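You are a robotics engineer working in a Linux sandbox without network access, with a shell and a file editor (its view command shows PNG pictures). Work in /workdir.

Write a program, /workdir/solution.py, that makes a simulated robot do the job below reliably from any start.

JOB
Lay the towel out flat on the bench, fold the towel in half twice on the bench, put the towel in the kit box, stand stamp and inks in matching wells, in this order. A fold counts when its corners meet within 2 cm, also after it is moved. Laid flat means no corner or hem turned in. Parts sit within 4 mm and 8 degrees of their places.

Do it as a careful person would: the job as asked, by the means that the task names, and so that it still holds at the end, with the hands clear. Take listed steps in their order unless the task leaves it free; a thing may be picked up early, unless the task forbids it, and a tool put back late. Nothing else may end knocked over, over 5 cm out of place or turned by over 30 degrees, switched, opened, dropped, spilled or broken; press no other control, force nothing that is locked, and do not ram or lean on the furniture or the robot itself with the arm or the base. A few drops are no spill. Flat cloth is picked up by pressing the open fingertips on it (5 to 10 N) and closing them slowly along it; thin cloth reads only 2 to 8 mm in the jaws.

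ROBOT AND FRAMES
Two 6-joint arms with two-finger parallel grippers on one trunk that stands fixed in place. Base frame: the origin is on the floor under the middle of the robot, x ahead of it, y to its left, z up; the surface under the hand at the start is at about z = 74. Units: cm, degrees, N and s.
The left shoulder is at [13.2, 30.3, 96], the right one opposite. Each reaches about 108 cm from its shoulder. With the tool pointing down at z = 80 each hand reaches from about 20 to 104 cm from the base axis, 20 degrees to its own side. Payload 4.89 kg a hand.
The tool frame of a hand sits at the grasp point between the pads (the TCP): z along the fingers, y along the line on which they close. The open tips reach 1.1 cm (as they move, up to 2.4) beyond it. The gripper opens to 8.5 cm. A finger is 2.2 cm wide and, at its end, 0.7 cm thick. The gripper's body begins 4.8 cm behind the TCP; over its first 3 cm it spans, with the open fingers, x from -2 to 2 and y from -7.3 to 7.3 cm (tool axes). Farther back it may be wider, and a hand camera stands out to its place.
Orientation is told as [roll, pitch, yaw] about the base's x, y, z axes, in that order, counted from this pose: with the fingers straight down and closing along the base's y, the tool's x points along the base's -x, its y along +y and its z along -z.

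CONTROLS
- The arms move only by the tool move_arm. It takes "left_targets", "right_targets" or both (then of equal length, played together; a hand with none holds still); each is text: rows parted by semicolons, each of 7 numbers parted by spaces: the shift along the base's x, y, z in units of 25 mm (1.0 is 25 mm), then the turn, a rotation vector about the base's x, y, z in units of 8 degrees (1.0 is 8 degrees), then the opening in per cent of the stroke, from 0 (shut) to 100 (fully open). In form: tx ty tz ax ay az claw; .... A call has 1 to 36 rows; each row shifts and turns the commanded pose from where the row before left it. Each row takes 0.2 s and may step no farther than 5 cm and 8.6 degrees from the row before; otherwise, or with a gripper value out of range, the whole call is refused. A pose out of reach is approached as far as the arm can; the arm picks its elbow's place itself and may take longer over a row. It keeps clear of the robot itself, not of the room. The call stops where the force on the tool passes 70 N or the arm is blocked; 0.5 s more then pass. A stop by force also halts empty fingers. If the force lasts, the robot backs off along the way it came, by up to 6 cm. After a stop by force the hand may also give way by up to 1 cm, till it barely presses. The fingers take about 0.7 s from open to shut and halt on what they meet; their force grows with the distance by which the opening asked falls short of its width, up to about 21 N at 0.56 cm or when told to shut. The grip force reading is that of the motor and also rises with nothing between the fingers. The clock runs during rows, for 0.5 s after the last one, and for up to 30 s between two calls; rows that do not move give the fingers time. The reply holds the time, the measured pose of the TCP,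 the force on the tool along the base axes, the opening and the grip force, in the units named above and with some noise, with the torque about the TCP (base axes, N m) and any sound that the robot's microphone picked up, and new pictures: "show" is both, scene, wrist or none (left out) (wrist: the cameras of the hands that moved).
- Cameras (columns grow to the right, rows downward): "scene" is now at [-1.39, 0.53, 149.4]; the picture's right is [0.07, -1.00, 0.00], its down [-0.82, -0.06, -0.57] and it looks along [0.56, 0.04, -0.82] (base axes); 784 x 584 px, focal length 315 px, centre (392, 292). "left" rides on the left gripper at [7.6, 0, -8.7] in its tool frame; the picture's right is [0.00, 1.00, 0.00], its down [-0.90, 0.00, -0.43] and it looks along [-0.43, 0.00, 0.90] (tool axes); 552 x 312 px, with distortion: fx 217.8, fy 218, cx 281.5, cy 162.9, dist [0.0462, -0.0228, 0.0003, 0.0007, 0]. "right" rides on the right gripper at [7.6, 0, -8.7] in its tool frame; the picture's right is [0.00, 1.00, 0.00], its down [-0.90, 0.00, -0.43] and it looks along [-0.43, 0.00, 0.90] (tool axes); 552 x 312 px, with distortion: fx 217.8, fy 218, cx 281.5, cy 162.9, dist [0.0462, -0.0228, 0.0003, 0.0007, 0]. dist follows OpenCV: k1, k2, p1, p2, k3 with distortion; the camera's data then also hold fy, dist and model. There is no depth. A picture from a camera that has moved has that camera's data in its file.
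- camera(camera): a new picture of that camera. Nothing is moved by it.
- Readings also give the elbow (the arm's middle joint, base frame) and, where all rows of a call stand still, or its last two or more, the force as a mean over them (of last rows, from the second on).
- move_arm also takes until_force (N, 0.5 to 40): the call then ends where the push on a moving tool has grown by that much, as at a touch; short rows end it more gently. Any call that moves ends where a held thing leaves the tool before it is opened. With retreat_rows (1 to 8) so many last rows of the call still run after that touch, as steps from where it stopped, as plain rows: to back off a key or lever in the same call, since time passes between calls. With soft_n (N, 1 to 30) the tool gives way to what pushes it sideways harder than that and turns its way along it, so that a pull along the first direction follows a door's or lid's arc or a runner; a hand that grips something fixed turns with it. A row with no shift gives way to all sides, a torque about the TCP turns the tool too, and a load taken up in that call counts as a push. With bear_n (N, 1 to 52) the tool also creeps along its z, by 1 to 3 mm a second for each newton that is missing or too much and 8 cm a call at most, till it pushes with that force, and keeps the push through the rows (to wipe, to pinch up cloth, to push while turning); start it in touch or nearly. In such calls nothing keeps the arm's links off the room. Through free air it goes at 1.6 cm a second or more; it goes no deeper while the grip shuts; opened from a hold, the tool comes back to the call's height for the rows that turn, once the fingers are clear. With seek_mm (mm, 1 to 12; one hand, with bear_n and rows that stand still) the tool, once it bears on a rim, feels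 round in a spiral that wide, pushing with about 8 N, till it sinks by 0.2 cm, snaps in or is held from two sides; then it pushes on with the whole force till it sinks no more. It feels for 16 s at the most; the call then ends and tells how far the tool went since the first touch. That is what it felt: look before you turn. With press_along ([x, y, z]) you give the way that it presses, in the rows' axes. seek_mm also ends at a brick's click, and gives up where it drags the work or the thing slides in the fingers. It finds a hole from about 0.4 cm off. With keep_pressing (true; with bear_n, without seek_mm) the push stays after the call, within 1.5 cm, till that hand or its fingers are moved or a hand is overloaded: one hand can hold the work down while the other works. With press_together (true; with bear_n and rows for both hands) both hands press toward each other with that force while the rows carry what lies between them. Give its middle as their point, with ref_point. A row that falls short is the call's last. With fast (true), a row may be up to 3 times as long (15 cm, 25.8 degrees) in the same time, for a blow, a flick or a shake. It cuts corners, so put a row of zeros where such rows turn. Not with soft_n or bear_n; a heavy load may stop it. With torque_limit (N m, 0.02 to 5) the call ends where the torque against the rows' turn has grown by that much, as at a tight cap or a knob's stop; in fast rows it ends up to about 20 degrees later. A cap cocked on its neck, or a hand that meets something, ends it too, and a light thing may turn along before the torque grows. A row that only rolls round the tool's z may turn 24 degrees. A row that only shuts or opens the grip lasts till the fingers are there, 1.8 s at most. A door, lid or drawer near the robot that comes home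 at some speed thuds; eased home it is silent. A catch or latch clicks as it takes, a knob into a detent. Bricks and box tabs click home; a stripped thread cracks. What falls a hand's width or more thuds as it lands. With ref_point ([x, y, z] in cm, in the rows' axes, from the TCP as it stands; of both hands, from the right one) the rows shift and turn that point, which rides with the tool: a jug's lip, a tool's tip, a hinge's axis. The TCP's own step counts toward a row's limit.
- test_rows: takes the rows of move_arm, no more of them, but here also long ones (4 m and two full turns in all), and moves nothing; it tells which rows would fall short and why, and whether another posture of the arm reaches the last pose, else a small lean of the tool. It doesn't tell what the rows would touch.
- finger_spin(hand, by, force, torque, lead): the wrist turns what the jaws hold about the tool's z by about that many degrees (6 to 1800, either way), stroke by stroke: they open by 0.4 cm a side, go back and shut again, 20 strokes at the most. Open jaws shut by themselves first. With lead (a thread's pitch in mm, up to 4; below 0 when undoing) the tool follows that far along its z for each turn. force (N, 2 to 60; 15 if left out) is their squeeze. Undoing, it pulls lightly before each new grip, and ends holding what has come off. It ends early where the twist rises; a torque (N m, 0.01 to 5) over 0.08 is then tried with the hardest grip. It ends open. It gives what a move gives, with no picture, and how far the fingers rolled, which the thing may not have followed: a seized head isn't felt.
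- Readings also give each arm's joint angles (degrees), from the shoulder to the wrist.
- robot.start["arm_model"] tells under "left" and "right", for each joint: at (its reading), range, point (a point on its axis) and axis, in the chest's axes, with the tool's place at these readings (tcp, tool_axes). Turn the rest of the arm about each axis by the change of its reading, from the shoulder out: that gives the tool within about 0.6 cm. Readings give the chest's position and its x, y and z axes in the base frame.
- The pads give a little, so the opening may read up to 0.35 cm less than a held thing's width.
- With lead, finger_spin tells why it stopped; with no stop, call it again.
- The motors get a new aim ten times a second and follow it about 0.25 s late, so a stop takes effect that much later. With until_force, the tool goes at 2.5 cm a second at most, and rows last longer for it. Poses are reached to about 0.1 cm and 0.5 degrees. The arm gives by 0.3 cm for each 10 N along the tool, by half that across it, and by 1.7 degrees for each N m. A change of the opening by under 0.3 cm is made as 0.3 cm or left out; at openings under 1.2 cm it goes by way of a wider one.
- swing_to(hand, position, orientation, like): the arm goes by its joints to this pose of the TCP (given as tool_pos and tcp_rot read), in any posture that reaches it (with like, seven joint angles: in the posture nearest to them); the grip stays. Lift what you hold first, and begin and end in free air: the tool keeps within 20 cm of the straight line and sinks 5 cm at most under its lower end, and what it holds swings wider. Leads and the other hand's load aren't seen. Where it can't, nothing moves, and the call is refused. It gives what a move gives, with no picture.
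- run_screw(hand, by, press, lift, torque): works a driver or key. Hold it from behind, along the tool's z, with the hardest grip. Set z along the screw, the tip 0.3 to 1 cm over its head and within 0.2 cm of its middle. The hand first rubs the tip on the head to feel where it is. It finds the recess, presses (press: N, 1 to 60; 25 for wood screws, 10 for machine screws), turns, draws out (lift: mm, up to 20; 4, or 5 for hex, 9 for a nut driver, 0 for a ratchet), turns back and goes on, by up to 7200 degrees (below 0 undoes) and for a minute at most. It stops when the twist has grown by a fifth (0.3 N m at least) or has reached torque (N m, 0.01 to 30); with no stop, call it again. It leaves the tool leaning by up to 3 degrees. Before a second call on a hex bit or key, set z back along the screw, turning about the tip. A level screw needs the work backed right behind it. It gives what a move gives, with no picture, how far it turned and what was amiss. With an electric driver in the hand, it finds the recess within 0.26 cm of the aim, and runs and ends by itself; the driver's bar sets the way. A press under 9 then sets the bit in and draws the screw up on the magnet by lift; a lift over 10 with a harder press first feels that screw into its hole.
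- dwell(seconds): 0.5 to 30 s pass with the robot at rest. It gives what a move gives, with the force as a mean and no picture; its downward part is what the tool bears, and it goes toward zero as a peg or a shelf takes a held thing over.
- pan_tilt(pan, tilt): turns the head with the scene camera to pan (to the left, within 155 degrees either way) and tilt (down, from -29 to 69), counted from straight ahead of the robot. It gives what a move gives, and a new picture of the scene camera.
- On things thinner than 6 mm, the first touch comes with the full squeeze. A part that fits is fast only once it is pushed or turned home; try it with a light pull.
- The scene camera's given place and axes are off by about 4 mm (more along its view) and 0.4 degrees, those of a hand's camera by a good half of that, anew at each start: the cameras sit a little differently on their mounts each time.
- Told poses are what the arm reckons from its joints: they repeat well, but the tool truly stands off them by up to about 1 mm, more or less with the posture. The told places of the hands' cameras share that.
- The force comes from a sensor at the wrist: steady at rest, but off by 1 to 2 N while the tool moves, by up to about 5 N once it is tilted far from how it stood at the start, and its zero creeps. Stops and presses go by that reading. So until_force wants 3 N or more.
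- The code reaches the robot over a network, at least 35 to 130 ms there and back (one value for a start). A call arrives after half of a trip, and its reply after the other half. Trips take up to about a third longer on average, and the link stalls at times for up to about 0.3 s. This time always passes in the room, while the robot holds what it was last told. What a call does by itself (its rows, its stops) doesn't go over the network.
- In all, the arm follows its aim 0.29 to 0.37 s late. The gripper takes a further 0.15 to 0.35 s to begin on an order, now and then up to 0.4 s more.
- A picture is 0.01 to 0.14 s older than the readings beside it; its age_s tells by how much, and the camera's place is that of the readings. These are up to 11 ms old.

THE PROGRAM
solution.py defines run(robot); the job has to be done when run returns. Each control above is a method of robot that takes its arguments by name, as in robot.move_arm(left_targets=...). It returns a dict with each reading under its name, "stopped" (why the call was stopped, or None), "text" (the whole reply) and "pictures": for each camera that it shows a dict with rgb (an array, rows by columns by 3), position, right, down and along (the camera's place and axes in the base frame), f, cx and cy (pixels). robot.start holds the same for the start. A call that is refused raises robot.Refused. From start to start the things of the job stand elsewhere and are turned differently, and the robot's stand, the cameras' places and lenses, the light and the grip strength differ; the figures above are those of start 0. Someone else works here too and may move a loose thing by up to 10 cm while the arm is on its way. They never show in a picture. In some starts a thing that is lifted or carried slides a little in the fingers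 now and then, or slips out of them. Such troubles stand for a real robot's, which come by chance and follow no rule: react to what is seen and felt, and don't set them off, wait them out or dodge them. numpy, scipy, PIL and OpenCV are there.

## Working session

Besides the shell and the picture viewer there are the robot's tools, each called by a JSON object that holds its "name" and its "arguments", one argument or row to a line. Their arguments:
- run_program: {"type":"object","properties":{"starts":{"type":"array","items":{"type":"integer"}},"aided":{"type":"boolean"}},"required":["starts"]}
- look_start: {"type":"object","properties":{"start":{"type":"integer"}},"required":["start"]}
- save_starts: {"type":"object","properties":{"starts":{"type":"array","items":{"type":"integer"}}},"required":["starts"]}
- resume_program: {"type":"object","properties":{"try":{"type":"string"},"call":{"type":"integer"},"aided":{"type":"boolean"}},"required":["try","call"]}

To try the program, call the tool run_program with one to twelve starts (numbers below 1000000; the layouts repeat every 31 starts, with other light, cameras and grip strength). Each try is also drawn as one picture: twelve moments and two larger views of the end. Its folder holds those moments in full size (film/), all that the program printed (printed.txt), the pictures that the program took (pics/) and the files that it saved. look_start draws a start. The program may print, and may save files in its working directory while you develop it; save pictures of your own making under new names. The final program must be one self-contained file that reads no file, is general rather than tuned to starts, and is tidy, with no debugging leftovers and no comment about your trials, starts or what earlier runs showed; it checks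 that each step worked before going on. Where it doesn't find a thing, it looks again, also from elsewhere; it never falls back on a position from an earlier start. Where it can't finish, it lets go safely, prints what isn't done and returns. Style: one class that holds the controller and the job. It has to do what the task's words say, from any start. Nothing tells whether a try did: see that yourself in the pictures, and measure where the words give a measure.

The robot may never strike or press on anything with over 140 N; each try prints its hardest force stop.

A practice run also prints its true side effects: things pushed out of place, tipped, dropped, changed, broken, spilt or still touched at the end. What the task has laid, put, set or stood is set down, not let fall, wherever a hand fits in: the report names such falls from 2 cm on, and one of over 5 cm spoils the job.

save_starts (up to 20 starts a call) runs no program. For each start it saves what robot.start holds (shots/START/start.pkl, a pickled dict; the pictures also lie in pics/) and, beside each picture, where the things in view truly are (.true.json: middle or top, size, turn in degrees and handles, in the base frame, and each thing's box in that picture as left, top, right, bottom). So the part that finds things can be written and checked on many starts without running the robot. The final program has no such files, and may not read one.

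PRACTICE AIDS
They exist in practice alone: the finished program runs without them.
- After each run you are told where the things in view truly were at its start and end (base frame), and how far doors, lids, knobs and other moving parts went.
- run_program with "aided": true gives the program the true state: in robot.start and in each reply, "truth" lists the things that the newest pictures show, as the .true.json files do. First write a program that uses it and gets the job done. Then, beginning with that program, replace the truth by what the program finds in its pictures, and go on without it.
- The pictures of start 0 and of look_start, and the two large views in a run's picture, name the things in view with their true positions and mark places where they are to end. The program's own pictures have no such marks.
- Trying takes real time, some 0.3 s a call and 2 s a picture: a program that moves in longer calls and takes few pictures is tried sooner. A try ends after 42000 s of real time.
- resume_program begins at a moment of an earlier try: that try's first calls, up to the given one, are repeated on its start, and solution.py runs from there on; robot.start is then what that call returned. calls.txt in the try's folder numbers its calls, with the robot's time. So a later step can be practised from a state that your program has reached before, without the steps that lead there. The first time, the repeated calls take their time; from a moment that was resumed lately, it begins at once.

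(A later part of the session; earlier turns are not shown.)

View /workdir/tmp/a.png

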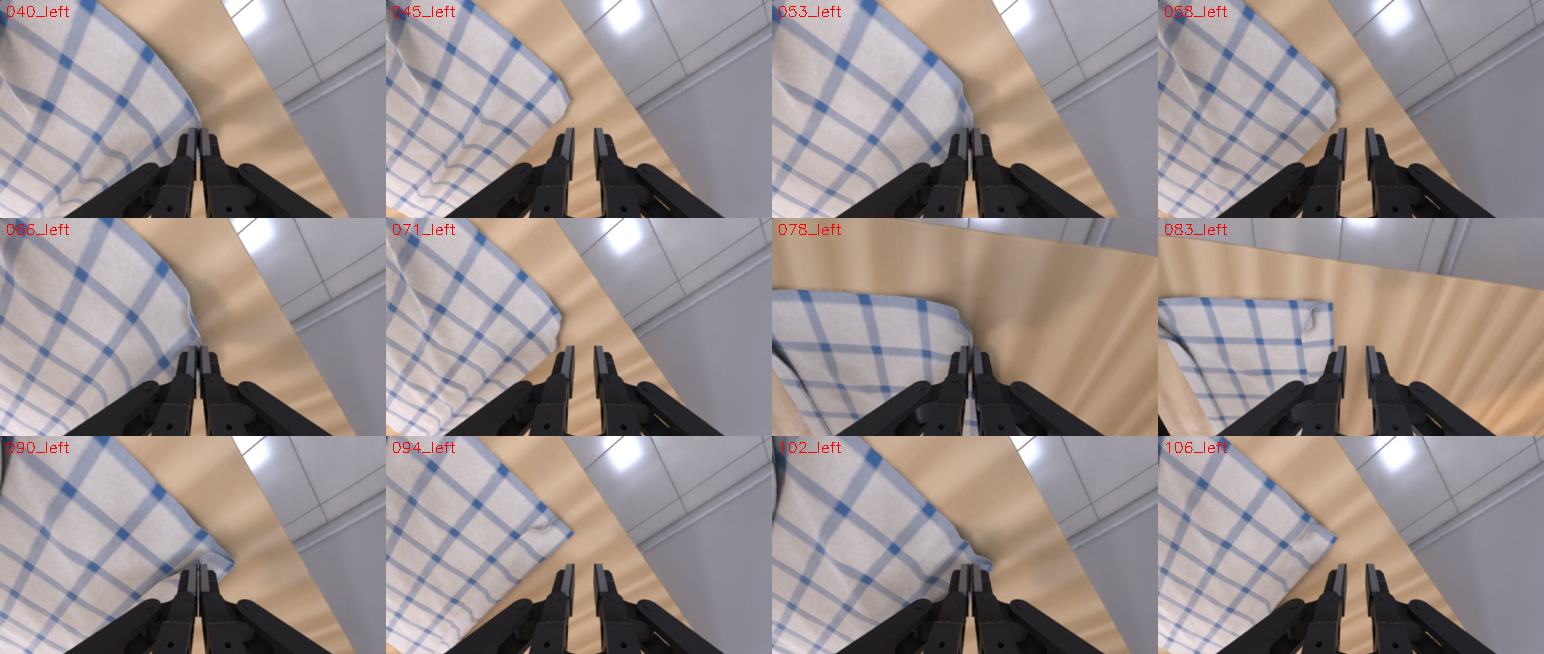

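```bash
cd /workdir/dev; rm ../tmp/a.png; python3 - <<'E'
from vis import *
F=sorted(glob.glob('../runs/012_start8/pics/*_left.png'))[-12:]
ims=[cv2.resize(cv2.imread(f)[100:220,195:345],None,fx=2.6,fy=2.6,interpolation=cv2.INTER_CUBIC) for f in F[1::2]]
mont(ims,'../tmp/a.png',3)
E
ls ../runs/012_start8/film | head -20
```

```text
00_66s.png
01_71s.png
02_82s.png
03_87s.png
04_100s.png
05_107s.png
06_120s.png
07_128s.png
08_147s.png
09_161s.png
10_185s.png
11_194s.png
```

View /workdir/tmp/a.png

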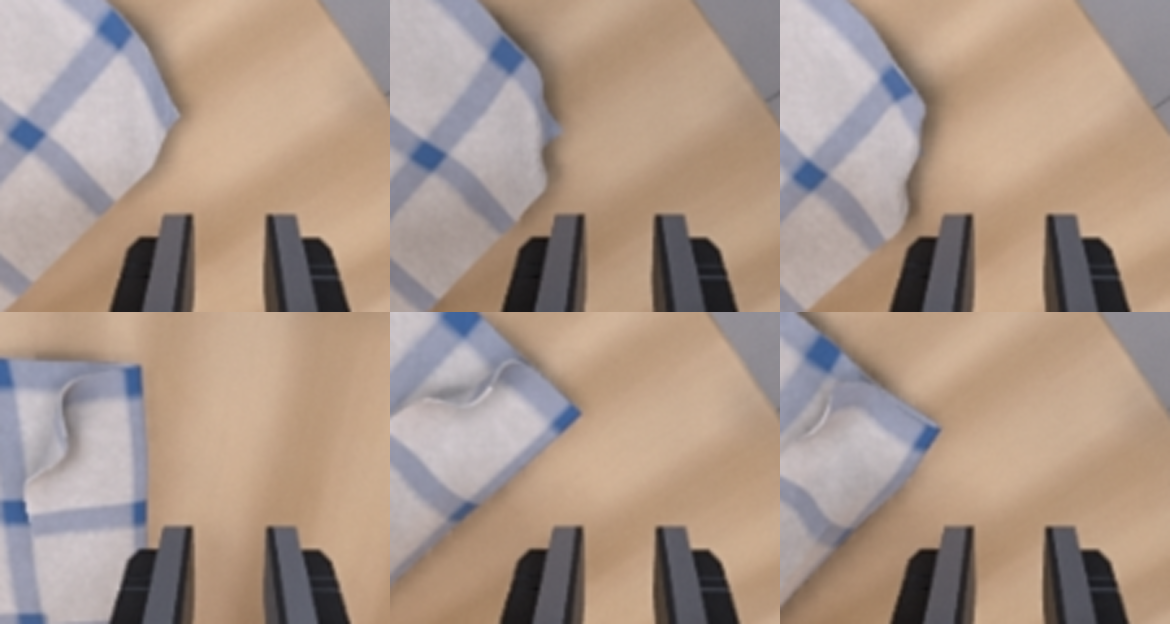

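```bash
cd /workdir; grep -E "^(2[5-9]|3[0-9]|40) |TRIAL 0" runs/012_start8/log.txt | cut -c1-190; cd dev; python3 - <<'E'
import pickle
with open('../runs/012_start8/states.pkl','rb') as f:
    for i in range(41):
        r=pickle.load(f)
        if r[0] in(0,10,20,30,31,33,34,35,37,38,39): print(r[0],r[3]['towel']['own_corners'])
E
```

```text
25 t120 r150   l[58.3,47.4,77.7,-38.3,-2.8,-3.0] F[-0.1,-4.8,-0.2] w0.24 r[64.8,3.9,77.6,52.2,-3.4,2.4] F[-0.9,4.3,-0.7] w0.17 
26 t120 r151  left 
27 t122 r158   l[58.0,47.2,75.0,-38.0,-21.4,-27.6] F[-0.1,-9.0,1.7] w0.24 r[63.4,3.0,75.0,51.8,-27.4,21.5] F[-1.4,9.0,-0.2] w0.17 
28 t125 r166 set_jaws  l[57.9,46.9,74.9,-38.0,-21.5,-27.6] F[-1.2,-0.8,1.7] w1.63 r[63.3,3.3,74.9,51.9,-27.4,21.4] F[0.0,0.3,-0.5] w1.56 
29 t128 r169   l[60.7,51.0,84.2,-37.9,-0.2,0.0] F[-0.1,-0.7,-0.4] w1.63 r[66.9,-0.2,84.0,51.6,-0.1,-0.0] F[0.1,0.2,0.0] w1.56 
30 t128 r170  left 
31 t130 r172 travel  l[59.4,46.0,74.9,-83.0,-1.8,-0.2] F[0.2,-0.8,0.4] w3.43 r[65.9,3.9,75.0,97.1,-2.2,-0.5] F[-0.2,0.2,0.3] w3.37 
32 t132 r176   l[59.5,46.0,74.0,-82.9,-1.8,-0.2] F[-0.8,-0.5,1.5] w3.43 stopped in row 5 (left hand): the force on the tool changed by as much as was asked; the c
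33 t134 r180   r[65.9,3.9,74.0,97.0,-2.2,-0.5] F[-0.1,-0.1,1.7] w3.37 stopped in row 6 (right hand): the force on the tool changed by as much as was asked; the 
34 t138 r195   l[59.5,46.0,74.1,-82.9,-1.7,-0.2] F[-0.6,-1.2,4.2] w0.41 r[66.0,3.9,74.2,97.2,-2.0,-0.4] F[-1.1,-1.2,8.8] w0.17 
35 t140 r200   l[58.4,45.9,77.8,-83.0,-2.1,-0.3] F[-0.7,-0.7,-0.8] w0.24 r[64.8,3.7,77.7,96.6,-2.1,0.1] F[0.0,0.2,0.0] w0.17 
TRIAL 0 2.6 0.8 2 [(0.24, array([-0.1,  1.3, -0.1])), (0.17, array([ 0.1, -0.7,  1.2]))]
36 t140 r201  left 
37 t142 r210   l[57.5,47.4,75.1,-83.4,-34.9,-4.5] F[-0.9,-7.8,2.5] w0.24 r[62.9,2.7,75.0,97.1,-34.5,-3.7] F[-0.6,5.8,0.3] w0.17 
38 t144 r217 set_jaws  l[57.4,47.3,75.1,-83.5,-35.2,-4.7] F[-1.0,-1.4,0.3] w1.63 r[62.9,2.8,75.1,97.1,-34.7,-3.4] F[-0.4,0.1,-0.1] w1.56 
39 t147 r222   l[61.6,48.4,83.9,-82.6,0.3,0.4] F[-0.4,-0.4,-0.8] w1.63 r[67.1,2.7,83.9,96.7,-0.1,-0.8] F[0.0,0.0,0.0] w1.56 
40 t147 r223  left 
0 [[35.0, 47.8, 75.0], [35.6, 1.5, 74.3], [64.9, 1.8, 74.5], [59.2, 48.7, 74.5]]
10 [[36.5, 47.5, 76.3], [37.2, 1.2, 74.3], [65.7, 3.0, 74.8], [59.6, 48.8, 74.8]]
20 [[31.8, 43.8, 78.3], [38.9, 1.0, 74.3], [66.7, 3.3, 74.4], [60.1, 48.5, 74.2]]
30 [[32.3, 43.9, 77.9], [40.1, 0.6, 74.3], [66.9, 3.1, 74.9], [60.2, 47.0, 74.1]]
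31 [[32.3, 43.9, 77.9], [40.1, 0.6, 74.3], [66.9, 3.1, 74.9], [60.2, 47.0, 74.1]]
33 [[32.3, 43.9, 77.9], [40.1, 0.6, 74.3], [67.2, 3.1, 74.7], [60.3, 47.0, 74.1]]
34 [[30.7, 44.7, 76.5], [40.1, 0.6, 74.3], [66.1, 3.2, 75.5], [59.4, 47.4, 74.1]]
35 [[31.5, 44.6, 77.2], [40.1, 0.7, 74.3], [64.9, 3.0, 78.9], [58.3, 47.2, 77.7]]
37 [[31.3, 44.4, 77.1], [40.1, 0.9, 74.3], [63.8, 2.1, 76.1], [57.4, 48.8, 75.0]]
38 [[31.3, 44.4, 77.1], [40.2, 0.9, 74.3], [62.7, 2.8, 75.9], [57.8, 48.1, 74.6]]
39 [[31.3, 44.4, 77.1], [40.2, 0.9, 74.3], [62.1, 2.8, 74.3], [56.0, 48.0, 76.7]]
```

```bash
cd /workdir/dev; rm ../tmp/a.png; python3 - <<'E'
from vis import *
from core import *
d,T=shot(0); print(d['arm_model']['left']['range'],d['arm_model']['right']['range'])
for s in replay('../runs/012_start8')[:8:3]+replay('../runs/011_start9')[3:9:2]:
    j=s.j
    print([(np.round(j.pose(h)[3:]).tolist(),round(j.posture(h,j.pose(h)).bearing),j.state[h+'_joint angles'][0],j.state[h+'_joint angles'][6]) for h in HANDS])
ims=[]
for r in(0,1,3,6,16,17,27,29):
    s=replay(f'../runs/008_start{r}')[-1]; w=cv2.GaussianBlur(s.j.warmth(s.p.rgb),(0,0),1)
    ims.append(cv2.applyColorMap(np.clip((w+.05)/.5*255,0,255).astype(np.uint8),cv2.COLORMAP_JET)[:200,100:450])
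for r in(1,7,25,8):
    j=s.j; f=sorted(glob.glob(f'../runs/004_start{r}/pics/*_right.png'))[1]; w=cv2.GaussianBlur(j.warmth(j.balanced(load(f)['rgb'])),(0,0),1)
    ims.append(cv2.applyColorMap(np.clip((w+.05)/.5*255,0,255).astype(np.uint8),cv2.COLORMAP_JET)[:200,100:450])
mont(ims,'../tmp/a.png',4)
E
```

```text
[[-170.0, 170.0], [-95.0, 112.0], [0.0, 0.0], [2.0, 164.0], [-66.0, 273.0], [-170.0, 170.0], [-175.0, 175.0]] [[-170.0, 170.0], [-95.0, 112.0], [0.0, 0.0], [2.0, 164.0], [-66.0, 273.0], [-170.0, 170.0], [-175.0, 175.0]]
[([-38.0, -1.0, -1.0], 22, -21.7, -59.8), ([52.0, -2.0, 1.0], 27, 26.5, -25.3)]
[([-38.0, 0.0, 0.0], 23, -23.0, -60.9), ([52.0, -0.0, -0.0], 24, 24.3, -27.2)]
[([-83.0, -2.0, -0.0], 19, -18.7, -101.7), ([97.0, -2.0, 0.0], 27, 27.2, -69.5)]
[([-70.0, 0.0, -0.0], -15, 15.2, -54.9), ([70.0, 0.0, -0.0], 3, 2.6, -67.4)]
[([-70.0, 0.0, -0.0], -15, 15.2, -54.9), ([70.0, 0.0, -0.0], 3, 2.6, -67.4)]
[([-70.0, 0.0, -0.0], -15, 15.2, -54.9), ([-0.0, 0.0, 0.0], -5, -5.0, -5.0)]
```

View /workdir/tmp/a.png

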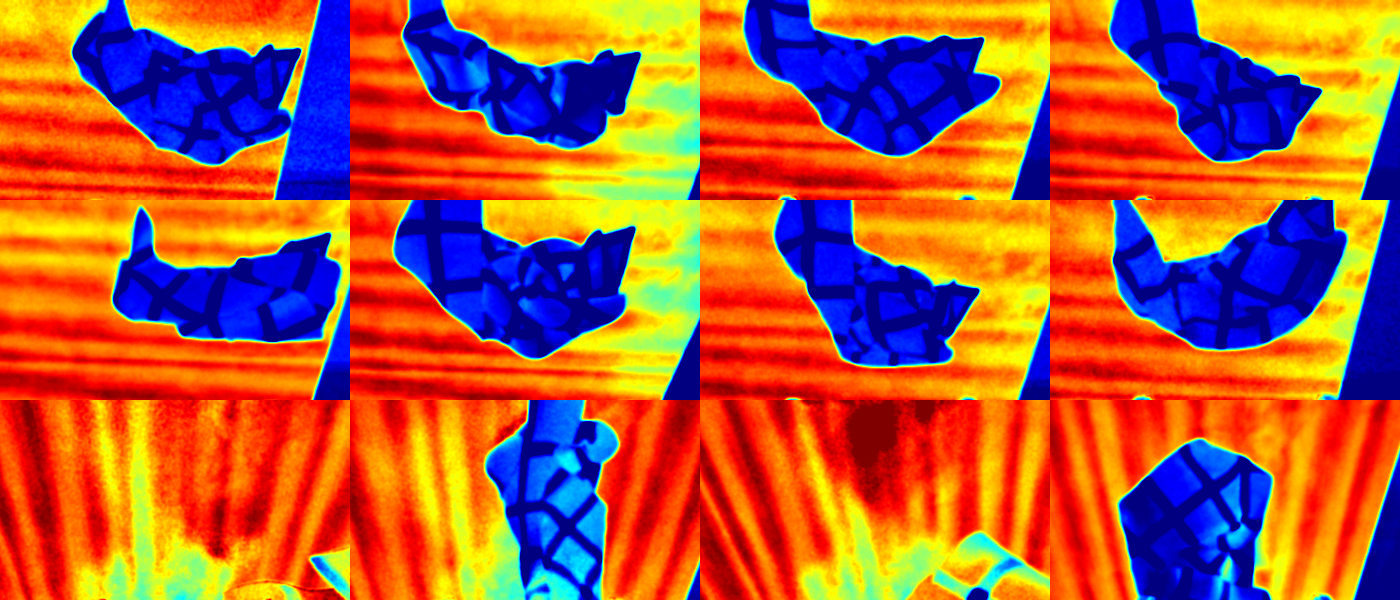

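```bash
cd /workdir && python3 - <<'E'
s=open('src/10_arm.py').read()
s=s.replace('''        bearing = self.posture(hand, pose).bearing
        return self.at(pose, pose[2], bearing + self.wrap(pose[3] - bearing), pose[4:6])
''','''        joints = self.posture(hand, pose)
        about = joints.bearing + joints.twist
        return self.at(pose, pose[2], about + self.wrap(pose[3] - about), pose[4:6])
''')
s=s.replace('''        corner = knuckle - arm.knuckle * self.unit(np.cross(fingers, normal))
''','''        forward = self.unit(np.cross(fingers, normal))
        corner = knuckle - arm.knuckle * forward
''').replace('''                               inboard=arm.offset * normal)
''','''                               inboard=arm.offset * normal,
                               twist=-self.heading(self.turn_of(pose).inv().apply(forward)))
''')
s=s.replace('''    def room_between(self''','''    def headroom(self, pose, opening):
        """How far a hand, apart from its fingertips, stays above the bench and what is on it."""
        half = opening / 2
        outline = [(1.1, half + 1.3, 3.0), (2.0, half + 3.0, 5.0), (2.0, 6.4 + 0.22 * half, 8.5),
                   (4.3, 2.5, 11.0)]
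        points = [(a * x, b * y, z) for x, y, z in outline for a in (-1, 1) for b in (-1, 1)]
        points += [(x, y, z) for x, z in ((-5.5, 10.0), (-9.8, 11.0)) for y in (-2.4, 2.4)]
        points = pose[:3] + self.turn_of(pose).apply(points)
        floor = np.where(self.depth_in_box(points) > -1, TRAY_Z + BOX_DEPTH,
                         np.where(self.clearance(points) < 1, TRAY_Z + STAMP_HEIGHT, BENCH_Z))
        return float((points[:, 2] - floor).min())

    def room_between(self''')
open('src/10_arm.py','w').write(s)

s=open('src/20_see.py').read()
a=s.index('    def viewpoint(self')
s=s[:a]+'''    def viewpoint(self, hand, target, distance, yaws):
        """The most upright pose whose camera has the target in view, clear of the fingers."""
        outward = self.unit(target[:2] - self.arms[hand].base[:2])
        for lean in range(0, 75, 3):
            for yaw in yaws:
                pose = self.at(target, 0.0, yaw, lean * outward)
                sight, mount = self.turn_of(pose).apply([[0.15, 0, -0.99], [-7.6, 0, 8.7 + TIP]])
                pose[:3] = np.append(target[:2], BENCH_Z) - distance * sight - mount
                pose[2] = max(pose[2], BENCH_Z + 9)
                joints = self.posture(hand, pose)
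                if joints.spare > 1.5 and abs(joints.twist) < WRIST_RANGE:
                    return pose
        return pose

'''
open('src/20_see.py','w').write(s)

s=open('src/30_survey.py').read()
s=s.replace('near + aside, distance, yaw)})','near + aside, distance, [yaw])})')
s=s.replace('''                stretch = np.linalg.norm(far - self.arms[hand].base[:2], axis=1)
                margins += [self.clearance(near) - 4.0, 0.5 * (105.0 - stretch)]
''','''                margins.append(self.clearance(near) - 4.0)
                margins += [0.6 * (103.0 - np.linalg.norm(corner - self.arms[hand].base[:2], axis=1))
                            for corner in (near, far)]
''').replace("self.on_bench(outline).min(axis=1) - 2.5]","self.on_bench(outline).min(axis=1) - 3.5]")
s+='''    def on_site(self, ahead, left):
        return self.site.centre + ahead * self.site.ahead + left * self.site.left

'''
open('src/30_survey.py','w').write(s)
s=open('src/00_head.py').read()
s=s.replace("ROOM = (","WRIST_RANGE = 168.0\nROOM = (").replace("CHECK, STRIPE","TOWEL_DIAGONAL = float(np.hypot(TOWEL_LONG, TOWEL_SHORT))\nBITE = 2.9                      # how much of a corner a pinch takes in\nCHECK, STRIPE")
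open('src/00_head.py','w').write(s)
E
cat > src/40_towel_see.py <<'E'
    # ------------------------------------------------------------------ seeing the towel

    def cloth_layers(self, picture):
        """The picture repainted in two layers: all that is not wood, and all that surely is."""
        rgb = cv2.GaussianBlur(picture.rgb, (0, 0), 0.9)
        warmth = self.warmth(rgb)
        calm = cv2.GaussianBlur(warmth, (0, 0), 1.0)
        wood = ndimage.binary_erosion(calm > WOOD_WARMTH - 0.11)
        seeds = np.int32(wood + 2 * ndimage.binary_erosion(calm < WOOD_WARMTH - 0.28))
        relief = np.dstack([100 + 350 * warmth, 120 * np.log(rgb[..., 2] + 30) - 430, 0 * warmth])
        labels = cv2.watershed(np.uint8(np.clip(relief, 0, 255)), seeds)[1:-1, 1:-1]
        cloth = np.pad((labels == 2) + 0.5 * (labels < 0), 1, mode="edge")
        return SimpleNamespace(**{**vars(picture), "rgb": np.float32(np.dstack([cloth, wood]))})

    def silhouette(self, pictures, near, half, cell):
        """The towel's outline from above, and where it runs out of sight; None if it isn't seen."""
        grid = self.grid_around(near, half, cell, BENCH_Z + 0.25)
        inside = self.on_bench(grid.points)
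        cloth, weights = np.zeros(inside.shape), np.zeros(inside.shape)
        for picture in pictures:
            layers, valid = self.sample(self.cloth_layers(picture), grid.points)
            top = np.uint8(inside > 3.5)
            wood = cv2.findNonZero(np.uint8(valid & (layers[..., 1] > 0.5) & (inside > -4)))
            if wood is not None:
                cv2.fillConvexPoly(top, cv2.convexHull(wood), 1)
            ray = grid.points - picture.position
            weight = valid * ray[..., 2] ** 4 / (ray ** 2).sum(axis=2) ** 4
            cloth += weight * layers[..., 0] * top
            weights += weight
        mask = ndimage.binary_fill_holes(self.largest(self.tidied(cloth > 0.5 * weights, 1, 1)))
        area = mask.sum() * cell ** 2
        if area < 0.7 * half:
            return None
        contour = max(cv2.findContours(np.uint8(mask), cv2.RETR_EXTERNAL, cv2.CHAIN_APPROX_NONE)[0],
                      key=len)[:, 0, ::-1]
        outline = self.evened(grid.origin + cell * contour)
        unseen = np.pad(weights[1:-1, 1:-1] == 0, 1, constant_values=True)
        unseen = np.float32(ndimage.binary_dilation(unseen, iterations=4))
        return SimpleNamespace(outline=outline, cut=self.read(grid, unseen, outline) > 0, area=area,
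                               centre=grid.points[mask][:, :2].mean(axis=0))

    @staticmethod
    def evened(contour):
        """A closed contour, smoothed, running anticlockwise in even steps."""
        if cv2.contourArea(np.float32(contour), oriented=True) < 0:
            contour = contour[::-1]
        contour = ndimage.gaussian_filter1d(contour, 1.0, axis=0, mode="wrap")
        contour = np.vstack([contour, contour[0]])
        way = np.concatenate([[0], np.cumsum(np.linalg.norm(np.diff(contour, axis=0), axis=1))])
        steps = np.arange(0, way[-1], OUTLINE_STEP)
        return np.column_stack([np.interp(steps, way, column) for column in contour.T])

    def tips_of(self, shape):
        """The points of an outline, each with its outward way and how like a corner it is."""
        def arms(length):
            count = round(length / OUTLINE_STEP)
            return (self.unit(np.roll(shape.outline, sign * count, axis=0) - shape.outline)
                    for sign in (1, -1))

        def angles(length):
            back, on = arms(length)
            return np.degrees(np.arctan2(*back.T[::-1]) - np.arctan2(*on.T[::-1])) % 360

        angle = (angles(1.4) + angles(3.0)) / 2
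        out = self.unit(np.subtract(*arms(3.0)) @ [[0, 1], [-1, 0]])
        span = round(5 / OUTLINE_STEP)
        peaks = ((angle == ndimage.minimum_filter1d(angle, span, mode="wrap")) & (angle < 160)
                 & ~ndimage.maximum_filter1d(shape.cut, span, mode="wrap"))
        return [SimpleNamespace(point=shape.outline[i], out=out[i], angle=angle[i],
                                blunt=np.clip((0.6 * angle[i] + 0.4 * wide - 100) / 25, 0, 3))
                for i, wide in zip(np.flatnonzero(peaks), angles(8.0)[peaks])]

    def look_at(self, target, distance, yaws=(-90, 0, 90)):
        """A picture of a place on the bench, by the left hand unless that is far from it."""
        spans = {hand: self.gap(target, self.arms[hand].base) for hand in HANDS}
        hand = "left" if spans["left"] < max(85, spans["right"] + 8) else "right"
        self.travel({hand: self.viewpoint(hand, target, distance, yaws)}, opening=STROKE)
        return self.picture(hand)

    def find_towel(self, near):
        """The whole outline of the towel, from as many pictures as that takes."""
        for attempt in range(2):
            pictures, target = [], near + [0.0, 8.0]
            for _ in range(4):
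                pictures.append(self.look_at(target, 52))
                shape = self.silhouette(pictures, near, 55, 0.15)
                if shape is None:
                    break
                if shape.cut.sum() < 4:
                    return shape
                hidden = shape.outline[shape.cut]
                worst = max(hidden, key=lambda p: min(self.gap(p, one.position) for one in pictures))
                target = 0.7 * worst + 0.3 * shape.centre
            if shape is not None:
                return shape
            near = self.map_room().towel
        raise RuntimeError("the towel was not found")

    def box_round(self, shape):
        """The rectangle along an outline's four sides: corners anticlockwise, and its flaws."""
        outline = shape.outline
        rough = self.evened_corners(cv2.boxPoints(cv2.minAreaRect(np.float32(outline))))
        sides = []
        for start, end in zip(rough, np.roll(rough, -1, axis=0)):
            along = self.unit(end - start)
            way, depth = ((outline - start) @ np.column_stack([along, self.leftward(along)])).T
            own = outline[(way > 3) & (way < self.gap(start, end) - 3) & (depth < depth.max() / 2)]
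            if len(own) < 10:
                return None
            sides.append(cv2.fitLine(np.float32(own), cv2.DIST_HUBER, 0.2, 0.01, 0.01).reshape(2, 2))
        corners = np.array([self.crossing(sides[i - 1], sides[i]) for i in range(4)])
        strays = [cv2.pointPolygonTest(np.float32(corners), tuple(point), True) for point in outline]
        return SimpleNamespace(
            corners=corners, sides=np.linalg.norm(np.roll(corners, -1, axis=0) - corners, axis=1),
            missing=np.array([np.linalg.norm(outline - corner, axis=1).min() for corner in corners]),
            stray=np.abs(strays).max())

    @staticmethod
    def evened_corners(corners):
        return corners if cv2.contourArea(corners, oriented=True) > 0 else corners[::-1]

    @staticmethod
    def crossing(first, second):
        """Where two lines, each a direction and a point, meet."""
        way = np.linalg.lstsq(np.column_stack([first[0], -second[0]]), second[1] - first[1],
                              rcond=None)[0]
        return np.array(first[1] + way[0] * first[0], float)

    def lies_flat(self, shape):
        box = self.box_round(shape)
        if box is None:
            return False
        sizes = np.sort(box.sides) - np.repeat([TOWEL_SHORT, TOWEL_LONG], 2)
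        return abs(sizes).max() < 1.5 and box.stray < 1.3 and box.missing.max() < 1.5

E
sed -i 's/^BITE = /OUTLINE_STEP = 0.2\nBITE = /' src/00_head.py
python3 - <<'E'
s=open('/workdir/src/30_survey.py').read()
a=s.index('    def survey(self):'); b=s.index('    def map_bench(self')
s=s[:a]+'''    def survey(self):
        self.bench = self.map_room()
        self.find_kit(self.bench.kit)
        self.mark_obstacles()
        self.site = self.choose_site()

    def map_room(self):
        """Map the bench with all cameras, from more places until it shows the towel and the kit."""
        pictures = {camera: [self.picture(camera)] for camera in (*HANDS, "scene")}
        for ahead, spread, pan in ((60.0, 0.0, 25.0), (66.0, 12.0, -25.0), (52.0, -8.0, 50.0)):
            places = {hand: (ahead, self.robot.start[hand + "_tool_pos"][1] + 6) for hand in HANDS}
            places["left"] += np.array([0, spread])
            self.travel({hand: self.at(places[hand], BENCH_Z + 42, -70 * SIDE[hand])
                         for hand in HANDS}, opening=STROKE)
            reply = self.call("pan_tilt", pan=pan, tilt=48.0)
            pictures["scene"].append(self.prepared("scene", reply["pictures"]["scene"]))
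            for hand in HANDS:
                pictures[hand].append(self.picture(hand))
                self.calibrate(hand, pictures[hand])
            bench = self.map_bench(sum(pictures.values(), []))
            if bench.towel is not None and bench.kit is not None:
                return bench
        raise RuntimeError("the towel or the kit is nowhere to be seen")

'''+s[b:]
open('/workdir/src/30_survey.py','w').write(s)
E
cat > src/50_towel_hold.py <<'E'
    # ------------------------------------------------------------------ handling cloth

    def plan_grip(self, hand, tip, ends=lambda out: 0.0, bite=BITE, swings=(0, 15, -15, 30, -30, 42, -42)):
        """The best way for a hand to pinch a tip, or None.

        One finger stands on the cloth and the other sweeps the tip toward it.  `ends` tells, for
        a closing direction, how far the hand will have to turn while it holds the cloth.
        """
        plans, now = [], self.pose(hand)[3]
        for swing in swings:
            out = self.toward(self.heading(tip.out) + swing)
            across = self.leftward(out)
            across *= np.sign(across @ (tip.point - self.arms[hand].base[:2]))
            edge = tip.point - 1.2 * (tip.out @ across) * across
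            for yaw in self.heading(out) + np.array([-90, 90]):
                ready = self.at(edge - (bite - 0.8) / 2 * out, BENCH_Z + 3, yaw, -2.0 * out)
                ready = self.unwound(hand, self.leaned(hand, ready, across))
                pose, twist = self.shifted(ready, z=BENCH_Z), self.posture(hand, ready).twist
                if (self.reachable(hand, ready) and self.headroom(pose, bite + 0.8) > 0.5
                        and max(abs(twist), abs(twist + ends(out))) < WRIST_RANGE):
                    cost = (abs(swing) / 30 + (np.hypot(*pose[4:6]) / 35) ** 2
                            + abs(twist + ends(out)) / 600 + abs(pose[3] - now) / 900)
                    plans.append(SimpleNamespace(pose=pose, out=out, opening=bite + 0.8, cost=cost,
                                                 tip=tip, turn=ends(out)))
            if plans and min(plan.cost for plan in plans) < 0.6:
                break
        return min(plans, key=lambda plan: plan.cost, default=None)

    def close_up(self, grips):
        """For each hand, the outline near the tip that it is about to pinch."""
        self.travel({hand: self.viewpoint(hand, grip.tip.point - grip.tip.out, 22, [grip.pose[3]])
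                     for hand, grip in grips.items()}, over=BENCH_Z + 10, opening=STROKE)
        return {hand: self.silhouette([self.picture(hand)], grip.tip.point, 13, 0.07)
                for hand, grip in grips.items()}

    def same_tip(self, shape, tip):
        """The tip of a closer view that answers to one seen before."""
        tips = [other for other in (self.tips_of(shape) if shape else [])
                if self.gap(other.point, tip.point) < 3.5 and other.out @ tip.out > 0.5]
        if not tips:
            raise RuntimeError("the towel is not where it was")
        return min(tips, key=lambda other: other.blunt + self.gap(other.point, tip.point) / 3)

    def pinch(self, grips):
        """Press the open fingertips on the cloth and shut them, the inner one staying in place."""
        self.opening.update({hand: grip.opening for hand, grip in grips.items()})
        self.travel({hand: self.shifted(grip.pose, z=BENCH_Z + 2.5) for hand, grip in grips.items()},
                    over=BENCH_Z + 6)
        rows = {}
        for hand, grip in grips.items():
            self.move({hand: [self.shifted(grip.pose, z=BENCH_Z - 1.2)]}, step=0.4, ease=1,
                      until_force=4)
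            claw = 100 * grip.opening / STROKE
            slide = -grip.out * grip.opening / 2 / 5 / 2.5
            rows[hand] = ([[0.004 * sign, 0, 0, 0, 0, 0, claw] for sign in (1, -1, 1)]
                          + [[*slide, 0, 0, 0, 0, claw * left / 5] for left in (4, 3, 2, 1, 0)]
                          + [[0.004 * sign, 0, 0, 0, 0, 0, 0] for sign in (-1, 1, -1)])
        self.send(rows, bear_n=7)
        self.opening.update(dict.fromkeys(grips, 0.0))
        self.move({hand: [self.shifted(self.pose(hand), z=self.pose(hand)[2] + 1.5)]
                   for hand in grips}, step=1.0)

    def holding(self):
        return [hand for hand in HANDS if self.opening[hand] == 0 and self.width(hand) > 0.1]

    def carry(self, paths, **options):
        """A move with cloth in the hands, which must still be there afterwards."""
        self.go(paths, **options)
        if set(paths) - set(self.holding()):
            raise RuntimeError("the towel slipped from a hand")

    def laying_pose(self, hand, point, z, yaw, out):
        """A pose for setting a corner down with the fingers sloping along the cloth."""
        for slope in (35, 28, 20, 10, 0):
            pose = self.leaned(hand, self.at(point, z, yaw, -slope * out))
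            if min(self.headroom(pose, 1.6), self.headroom(self.shifted(pose, 2 * out), 1.6)) > 0.7:
                break
        return pose

    def release(self, outs):
        """Open the hands and draw them out from under the corners."""
        self.set_jaws(outs, 1.6)
        poses = {hand: self.pose(hand) for hand in outs}
        self.move({hand: [self.shifted(pose, 2.5 * outs[hand], pose[2] + 0.5),
                          self.shifted(pose, 3.5 * outs[hand], pose[2] + 3),
                          self.at(pose[:2] + 3.5 * outs[hand], BENCH_Z + 11, pose[3])]
                   for hand, pose in poses.items()}, step=2.5)

    def put_down(self):
        """Lower whatever cloth is held onto a free part of the bench and take the hands away."""
        hands = self.holding()
        if len(hands) == 2 and self.pose("right")[2] > BENCH_Z + 20:
            self.set_jaws([hands.pop()], 3.0)
        paths = {hand: [self.shifted(self.pose(hand), z=BENCH_Z + 3)] for hand in hands}
        if len(hands) == 1 and self.pose(hands[0])[2] > BENCH_Z + 20:
            pose, points = self.pose(hands[0]), self.bench.grid.points[..., :2]
            cost = np.linalg.norm(points - pose[:2], axis=2)
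            cost += 9 * np.maximum(14 - np.minimum(self.bench.clear, self.bench.inside), 0)
            for hand in {"left", *hands}:
                cost += 9 * np.maximum(np.linalg.norm(points - self.arms[hand].base[:2], axis=2) - 90, 0)
            above = self.at(points.reshape(-1, 2)[cost.argmin()], BENCH_Z + 50, pose[3])
            paths = {hands[0]: [above, self.shifted(above, z=BENCH_Z + 4)]}
            self.make_way(hands[0], [pose] + paths[hands[0]])
        if hands:
            self.move(paths, step=3.0, ease=6)
        self.set_jaws(HANDS, 3.0)
        self.move({hand: [self.shifted(self.pose(hand), z=max(self.pose(hand)[2], BENCH_Z + 14))]
                   for hand in HANDS})

    # ------------------------------------------------------------------ laying the towel flat

    def lay_flat(self):
        """Work on the towel until its outline is the whole rectangle, and give that outline."""
        spreads = 0
        for _ in range(18):
            shape = self.find_towel(self.towel_near)
            self.towel_near = shape.centre
            if self.lies_flat(shape):
                return shape
            tips = self.tips_of(shape)
            grips = self.best_pair(shape, tips) if spreads < 5 else None
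            try:
                if grips:
                    spreads += 1
                    self.spread(shape, grips)
                else:
                    spreads = 0
                    self.draw_out(shape, tips)
                self.towel_near = self.site.centre
            except RuntimeError:
                self.put_down()
        raise RuntimeError("the towel would not lie flat")

    def draw_out(self, shape, tips):
        """Take the likeliest corner in the left hand and trail the towel out from it."""
        grips = [grip for grip in (self.plan_grip("left", tip) for tip in tips) if grip]
        if not grips:
            raise RuntimeError("no corner is in reach")
        grip = min(grips, key=lambda grip: grip.tip.angle / 30 + 0.3 * grip.cost
                   - self.gap(grip.tip.point, shape.centre) / 8 + 2 * self.misses_at(grip.tip))
        tip = self.same_tip(self.close_up({"left": grip})["left"], grip.tip)
        self.take({"left": self.plan_grip("left", tip, bite=BITE + 0.6 + 1.2 * self.misses_at(tip))})
        self.trail()

    def misses_at(self, tip):
        return sum(self.gap(tip.point, point) < 3 for point in self.misses)

    def take(self, grips):
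        """Pinch with these hands; a miss is remembered, and the other hand lets go again."""
        if not all(grips.values()):
            raise RuntimeError("a corner is out of reach")
        self.pinch(grips)
        empty = set(grips) - set(self.holding())
        if empty:
            self.misses += [grips[hand].tip.point for hand in empty]
            self.release({hand: grip.out for hand, grip in grips.items()})
            raise RuntimeError("a pinch missed the cloth")
        self.misses = []

    def trail(self):
        """Let the towel hang from the left hand, then lay it down in a line across the site."""
        tail = self.on_site(-TOWEL_SHORT / 2 + 8, -TOWEL_LONG / 2)
        heads = [tail + length * self.toward(self.site.angle + turn)
                 for length in (57, 52, 46) for turn in (90, 80, 70, 60, 50)]
        head = next((point for point in heads if min(self.on_bench(point), self.clearance(point)) > 6
                     and self.gap(point, self.arms["left"].base) < 92), heads[-3])
        start = self.pose("left")
        yaw = start[3] + np.clip(self.wrap(self.heading(head - tail) + 90 - start[3], 180), -60, 60)
        yaw = np.clip(yaw, -130, 110)
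        hanging = self.at(tail, BENCH_Z + TOWEL_DIAGONAL + 1, yaw)
        rise = [self.shifted(start, z=max(start[2], BENCH_Z + 30)), hanging]
        self.make_way("left", [start] + rise)
        self.carry({"left": rise}, step=4.0, ease=6)
        self.carry({"left": [self.at(head, BENCH_Z + 1.5, yaw)]}, step=3.0, ease=5)
        self.release({"left": self.unit(head - tail)})

    def plan_pair(self, shape, tips):
        """Grips on two tips, with the turn that each hand makes in laying the cloth out."""
        across = self.unit(tips["left"].point - tips["right"].point)
        turn = self.wrap(self.heading(self.site.left) - self.heading(across))
        flipped = (shape.centre - tips["left"].point) @ self.leftward(across) > 0
        grips = {}
        for hand, tip in tips.items():
            last = self.heading(across) - 90 + SIDE[hand] * (-45 if flipped else 135)
            grips[hand] = self.plan_grip(
                hand, tip, lambda out: turn + self.wrap(last - self.heading(out)),
                bite=BITE + 0.8 * self.misses_at(tip))
        return grips

    def best_pair(self, shape, tips):
        """Grips on the two tips likeliest to be the ends of a long hem, or of a diagonal."""
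        options = []
        for first, second in combinations(tips, 2):
            span = self.gap(first.point, second.point)
            beside = (shape.outline - first.point) @ self.leftward(self.unit(second.point - first.point))
            beyond = min(beside.max(), -beside.min())
            as_hem = max(TOWEL_LONG - 2 - span, 3 * (span - TOWEL_LONG - 1), 0) / 4 + max(beyond - 3, 0) / 6
            as_diagonal = 1.5 + max(TOWEL_DIAGONAL - 5 - span, 0) / 4
            doubt = min(as_hem + 2 * (shape.area < 550), as_diagonal) + first.blunt + second.blunt
            doubt += 0.4 * (self.misses_at(first) + self.misses_at(second))
            if span > TOWEL_SHORT + 3 and doubt < 4:
                options.append((doubt, first, second))
        best, least = None, np.inf
        for doubt, *ends in sorted(options, key=lambda option: option[0]):
            for left, right in permutations(ends):
                if doubt > least or self.unit(left.point - right.point) @ self.site.left < -0.2:
                    continue
                grips = self.plan_pair(shape, {"left": left, "right": right})
                if all(grips.values()) and self.room_between({h: g.pose for h, g in grips.items()}) > 3:
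                    nearness = ((shape.centre - (left.point + right.point) / 2) @ self.site.ahead) / 40
                    cost = doubt + 0.1 * sum(grip.cost for grip in grips.values()) + nearness + 0.5
                    if cost < least:
                        best, least = grips, cost
        return best

    def spread(self, shape, grips):
        """Hang the towel from two corners, pull it taut, and lay it on the site toward the robot."""
        views = self.close_up(grips)
        grips = self.plan_pair(shape, {hand: self.same_tip(views[hand], grips[hand].tip) for hand in HANDS})
        self.take(grips)
        starts = {hand: self.pose(hand) for hand in HANDS}
        span = self.gap(*starts.values()) - 0.5
        yaws = {hand: grip.pose[3] + grip.turn for hand, grip in grips.items()}

        def abreast(ahead, z, span, aside=0.0):
            return {hand: self.at(self.on_site(ahead, aside + SIDE[hand] * span / 2), BENCH_Z + z,
                                  yaws[hand] + 45 * SIDE[hand]) for hand in HANDS}

        hung = abreast(0, TOWEL_SHORT + 4, span, min(span - TOWEL_LONG + 4, 0) / 2)
        self.carry({hand: [self.shifted(0.8 * starts[hand] + 0.2 * hung[hand], z=BENCH_Z + 20), hung[hand]]
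                    for hand in HANDS}, step=3.5, ease=6)
        self.move({hand: [self.shifted(self.pose(hand), (hand == "left") * (TOWEL_DIAGONAL - span) * self.site.left)]
                   for hand in HANDS}, step=0.5, ease=1, until_force=3)
        span = self.gap(*map(self.pose, HANDS)) - 1.2
        if self.holding() == ["left"] or (span < TOWEL_SHORT and len(self.holding()) == 2):
            self.set_jaws(["right"], 3.0)
            return self.trail()
        drop = TOWEL_SHORT - 2 if span < TOWEL_LONG else TOWEL_LONG * TOWEL_SHORT / TOWEL_DIAGONAL
        near = 2 - TOWEL_SHORT / 2
        self.carry({hand: [pose] for hand, pose in abreast(near + drop + 3, drop + 3, span).items()},
                   step=3.0, ease=6)
        outs = {hand: self.unit(SIDE[hand] * self.site.left - self.site.ahead) for hand in HANDS}
        paths = {}
        for hand in HANDS:
            places = [self.on_site(near, SIDE[hand] * half) for half in np.arange(span / 2, 12, -0.5)]
            place = next((p for p in places if min(self.clearance(p), self.on_bench(p)) > 3.5), places[-1])
            last = self.laying_pose(hand, place, BENCH_Z + 1.0, yaws[hand], outs[hand])
            paths[hand] = [self.shifted(last, 3 * self.site.ahead, BENCH_Z + 2.2), last]
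        self.carry(paths, step=2.5, ease=3)
        self.release(outs)

E
sed -i 's/        self.site = None/        self.site = None\n        self.towel_near = None\n        self.misses = []/' src/00_head.py
sed -i 's/        self.find_kit(self.bench.kit)/        self.towel_near = self.bench.towel\n        self.find_kit(self.bench.kit)/' src/30_survey.py
cat >> dev/harness.py <<'E'
def traced(name):
    f=getattr(KitJob,name)
    def wrapper(self,*a,**k):
        self.keep('ctx%03d'%self.n,{x:v for x,v in vars(self).items() if x in('bench','box','parts','site','towel_near','mount_error','done')}) if name in('find_towel',) else None
        try: r=f(self,*a,**k)
        except RuntimeError as e: log('>>',name,'FAILED at',self.n,str(e)[:90]); raise
        if name=='find_towel':
            b=self.box_round(r); t=self.truth.get('towel',{})
            log('>> SEEN',self.n,'area',round(r.area/16.74),'true',t.get('lies_open'),*([b.sides,b.missing,round(b.stray,1)] if b else []))
            self.draw(r,f'v{self.n:03d}')
        elif name=='pinch':
            K=np.array(self.truth['towel']['own_corners']) if 'towel' in self.truth else np.zeros((1,3)); out=[]
            for h,g in a[0].items():
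                d=K-self.pose(h)[:3]; i=np.linalg.norm(d,axis=1).argmin()
                out+=[h[0],'w',self.width(h),'c%d'%i,np.array([d[i,:2]@g.out,d[i,:2]@self.leftward(g.out),d[i,2]]),'lean',round(np.hypot(*g.pose[4:6])),'sw',round(self.wrap(self.heading(g.out)-self.heading(g.tip.out)))]
            log('>> pinch',self.n,*out)
        elif name in('release','put_down'): self.tw()
        if name in('trail','spread','put_down'): log('>>',name,'done',self.n)
        return r
    setattr(Dev,name,wrapper)
for name in('find_towel','pinch','release','spread','draw_out','trail','put_down'): traced(name)
def _sil(self,pictures,*a):
    self.last=pictures; return KitJob.silhouette(self,pictures,*a)
def _draw(self,shape,name):
    g=self.grid_around(shape.centre,36,0.2,74.25); W=0; I=0
    for p in self.last:
        rgb,v=self.sample(p,g.points); ray=g.points-p.position; w=(v*(ray[...,2]**2/(ray**2).sum(2))**16)[...,None]; W=W+w; I=I+w*rgb
    im=np.clip(I/(W+1e-30),0,255).astype(np.uint8)[::-1,::-1,::-1].copy()
    px=lambda p:tuple(int(round(v)) for v in (len(im)-1-(np.asarray(p)[:2]-g.origin)/g.cell)[::-1])
    for p,c in zip(shape.outline[::4],shape.cut[::4]): cv2.circle(im,px(p),0,(0,0,255) if c else (0,255,0))
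    for t in self.tips_of(shape):
        if t.angle<140: cv2.putText(im,str(round(t.angle)),px(t.point+3*t.out+[-1,2]),0,.35,(0,0,160))
    for i,c in enumerate(self.truth.get('towel',{}).get('own_corners',[])): cv2.circle(im,px(c),3,(255,0,255))
    cv2.putText(im,name,(3,12),0,.45,(0,0,0)); cv2.imwrite(name+'.png',im)
Dev.silhouette=_sil; Dev.draw=_draw
E
cat > dev/w4.py <<'E'
@guarded
def run(j):
    j.survey(); log('>> site',j.site.centre,j.site.angle)
    j.lay_flat(); log('>> FLAT',j.n)
E
dev/build.sh dev/harness.py dev/w4.py; cd dev; cat > t4.py <<'E'
from vis import *
from core import *
import time
for run in sorted(glob.glob('../runs/008_*')):
    s=replay(run)[-1]; j=s.j; j.bench,j.box,j.parts,_=pickle.load(open(run+'/survey.pkl','rb'))
    t=time.time(); S=j.site=j.choose_site(); t1=time.time()
    sh=j.silhouette([s.p],j.bench.towel,55,.15); t2=time.time(); tips=j.tips_of(sh); K=np.array(s.T['towel']['own_corners'])[:,:2]
    G=[j.plan_grip('left',t) for t in tips]; t3=time.time()
    print(run[-7:],S.centre,S.angle,[(round(t.angle),round(np.linalg.norm(K-t.point,axis=1).min(),1).item(),round(t.out@j.unit(t.point-sh.centre),1).item(),g is not None) for t,g in zip(tips,G) if t.angle<125],np.round([t1-t,t2-t1,t3-t2],1))
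    C={h:SimpleNamespace(point=j.on_site(17.7,SIDE[h]*23.6),out=j.unit(S.ahead+SIDE[h]*S.left)) for h in HANDS}
    P=j.plan_pair(SimpleNamespace(centre=S.centre),C); print('     ',[(round(j.gap(C[h].point,j.arms[h].base)),g and (np.round(g.pose).tolist(),round(g.turn))) for h,g in P.items()])
E
python3 t4.py
```

```text
_start0 [84.  1.] 0.0 [(121, 3.5, 1.0, True), (89, 0.5, 1.0, True)] [0.2 0.3 0. ]
      [(97, ([101.0, 24.0, 74.0, 135.0, 9.0, -12.0], -90)), (98, ([101.0, -22.0, 74.0, 45.0, 10.0, 13.0], 90))]
_start1 [68. 20.] 0.0 [(119, 5.8, 1.0, True), (87, 0.5, 0.9, True)] [0.2 0.3 0. ]
      [(80, ([85.0, 43.0, 74.0, 135.0, -1.0, -1.0], -90)), (88, ([85.0, -3.0, 74.0, 45.0, -1.0, 1.0], 90))]
start16 [89.  5.] 0.0 [(63, 0.4, 0.7, True), (91, 5.9, 1.0, True), (91, 0.5, 0.9, True)] [0.2 0.2 0. ]
      [(102, ([106.0, 28.0, 74.0, 135.0, 19.0, -22.0], -90)), (103, ([106.0, -18.0, 74.0, 45.0, 22.0, 25.0], 90))]
start17 [85. 29.] -10.0 [(120, 4.2, 1.0, True), (82, 0.4, 0.9, True)] [0.1 0.2 0.1]
      [(101, ([106.0, 49.0, 74.0, 140.0, 21.0, -20.0], -105)), (103, ([98.0, 4.0, 74.0, 35.0, 20.0, 17.0], 90))]
start27 [64. 30.] 0.0 [(103, 3.5, 1.0, True), (86, 0.7, 0.9, True)] [0.2 0.2 0. ]
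      [(77, ([81.0, 53.0, 74.0, 135.0, -1.0, -1.0], -90)), (90, ([81.0, 7.0, 74.0, 45.0, -1.0, 1.0], 90))]
start29 [70. -6.] 0.0 [(121, 3.2, 1.0, True)] [0.2 0.2 0. ]
      [(85, ([87.0, 17.0, 74.0, 135.0, -1.0, -1.0], -90)), (83, ([87.0, -29.0, 74.0, 45.0, -1.0, 1.0], 90))]
_start3 [64. 29.] 0.0 [(96, 2.9, 1.0, True), (83, 0.6, 1.0, True)] [0.2 0.2 0. ]
      [(76, ([81.0, 52.0, 74.0, 135.0, -1.0, -1.0], -90)), (89, ([81.0, 6.0, 74.0, 45.0, -1.0, 1.0], 90))]
_start6 [70. 25.] 0.0 [(84, 0.6, 0.9, True)] [0.2 0.2 0. ]
      [(82, ([87.0, 48.0, 74.0, 135.0, -1.0, -1.0], -90)), (93, ([87.0, 2.0, 74.0, 45.0, -0.0, 3.0], 90))]
```

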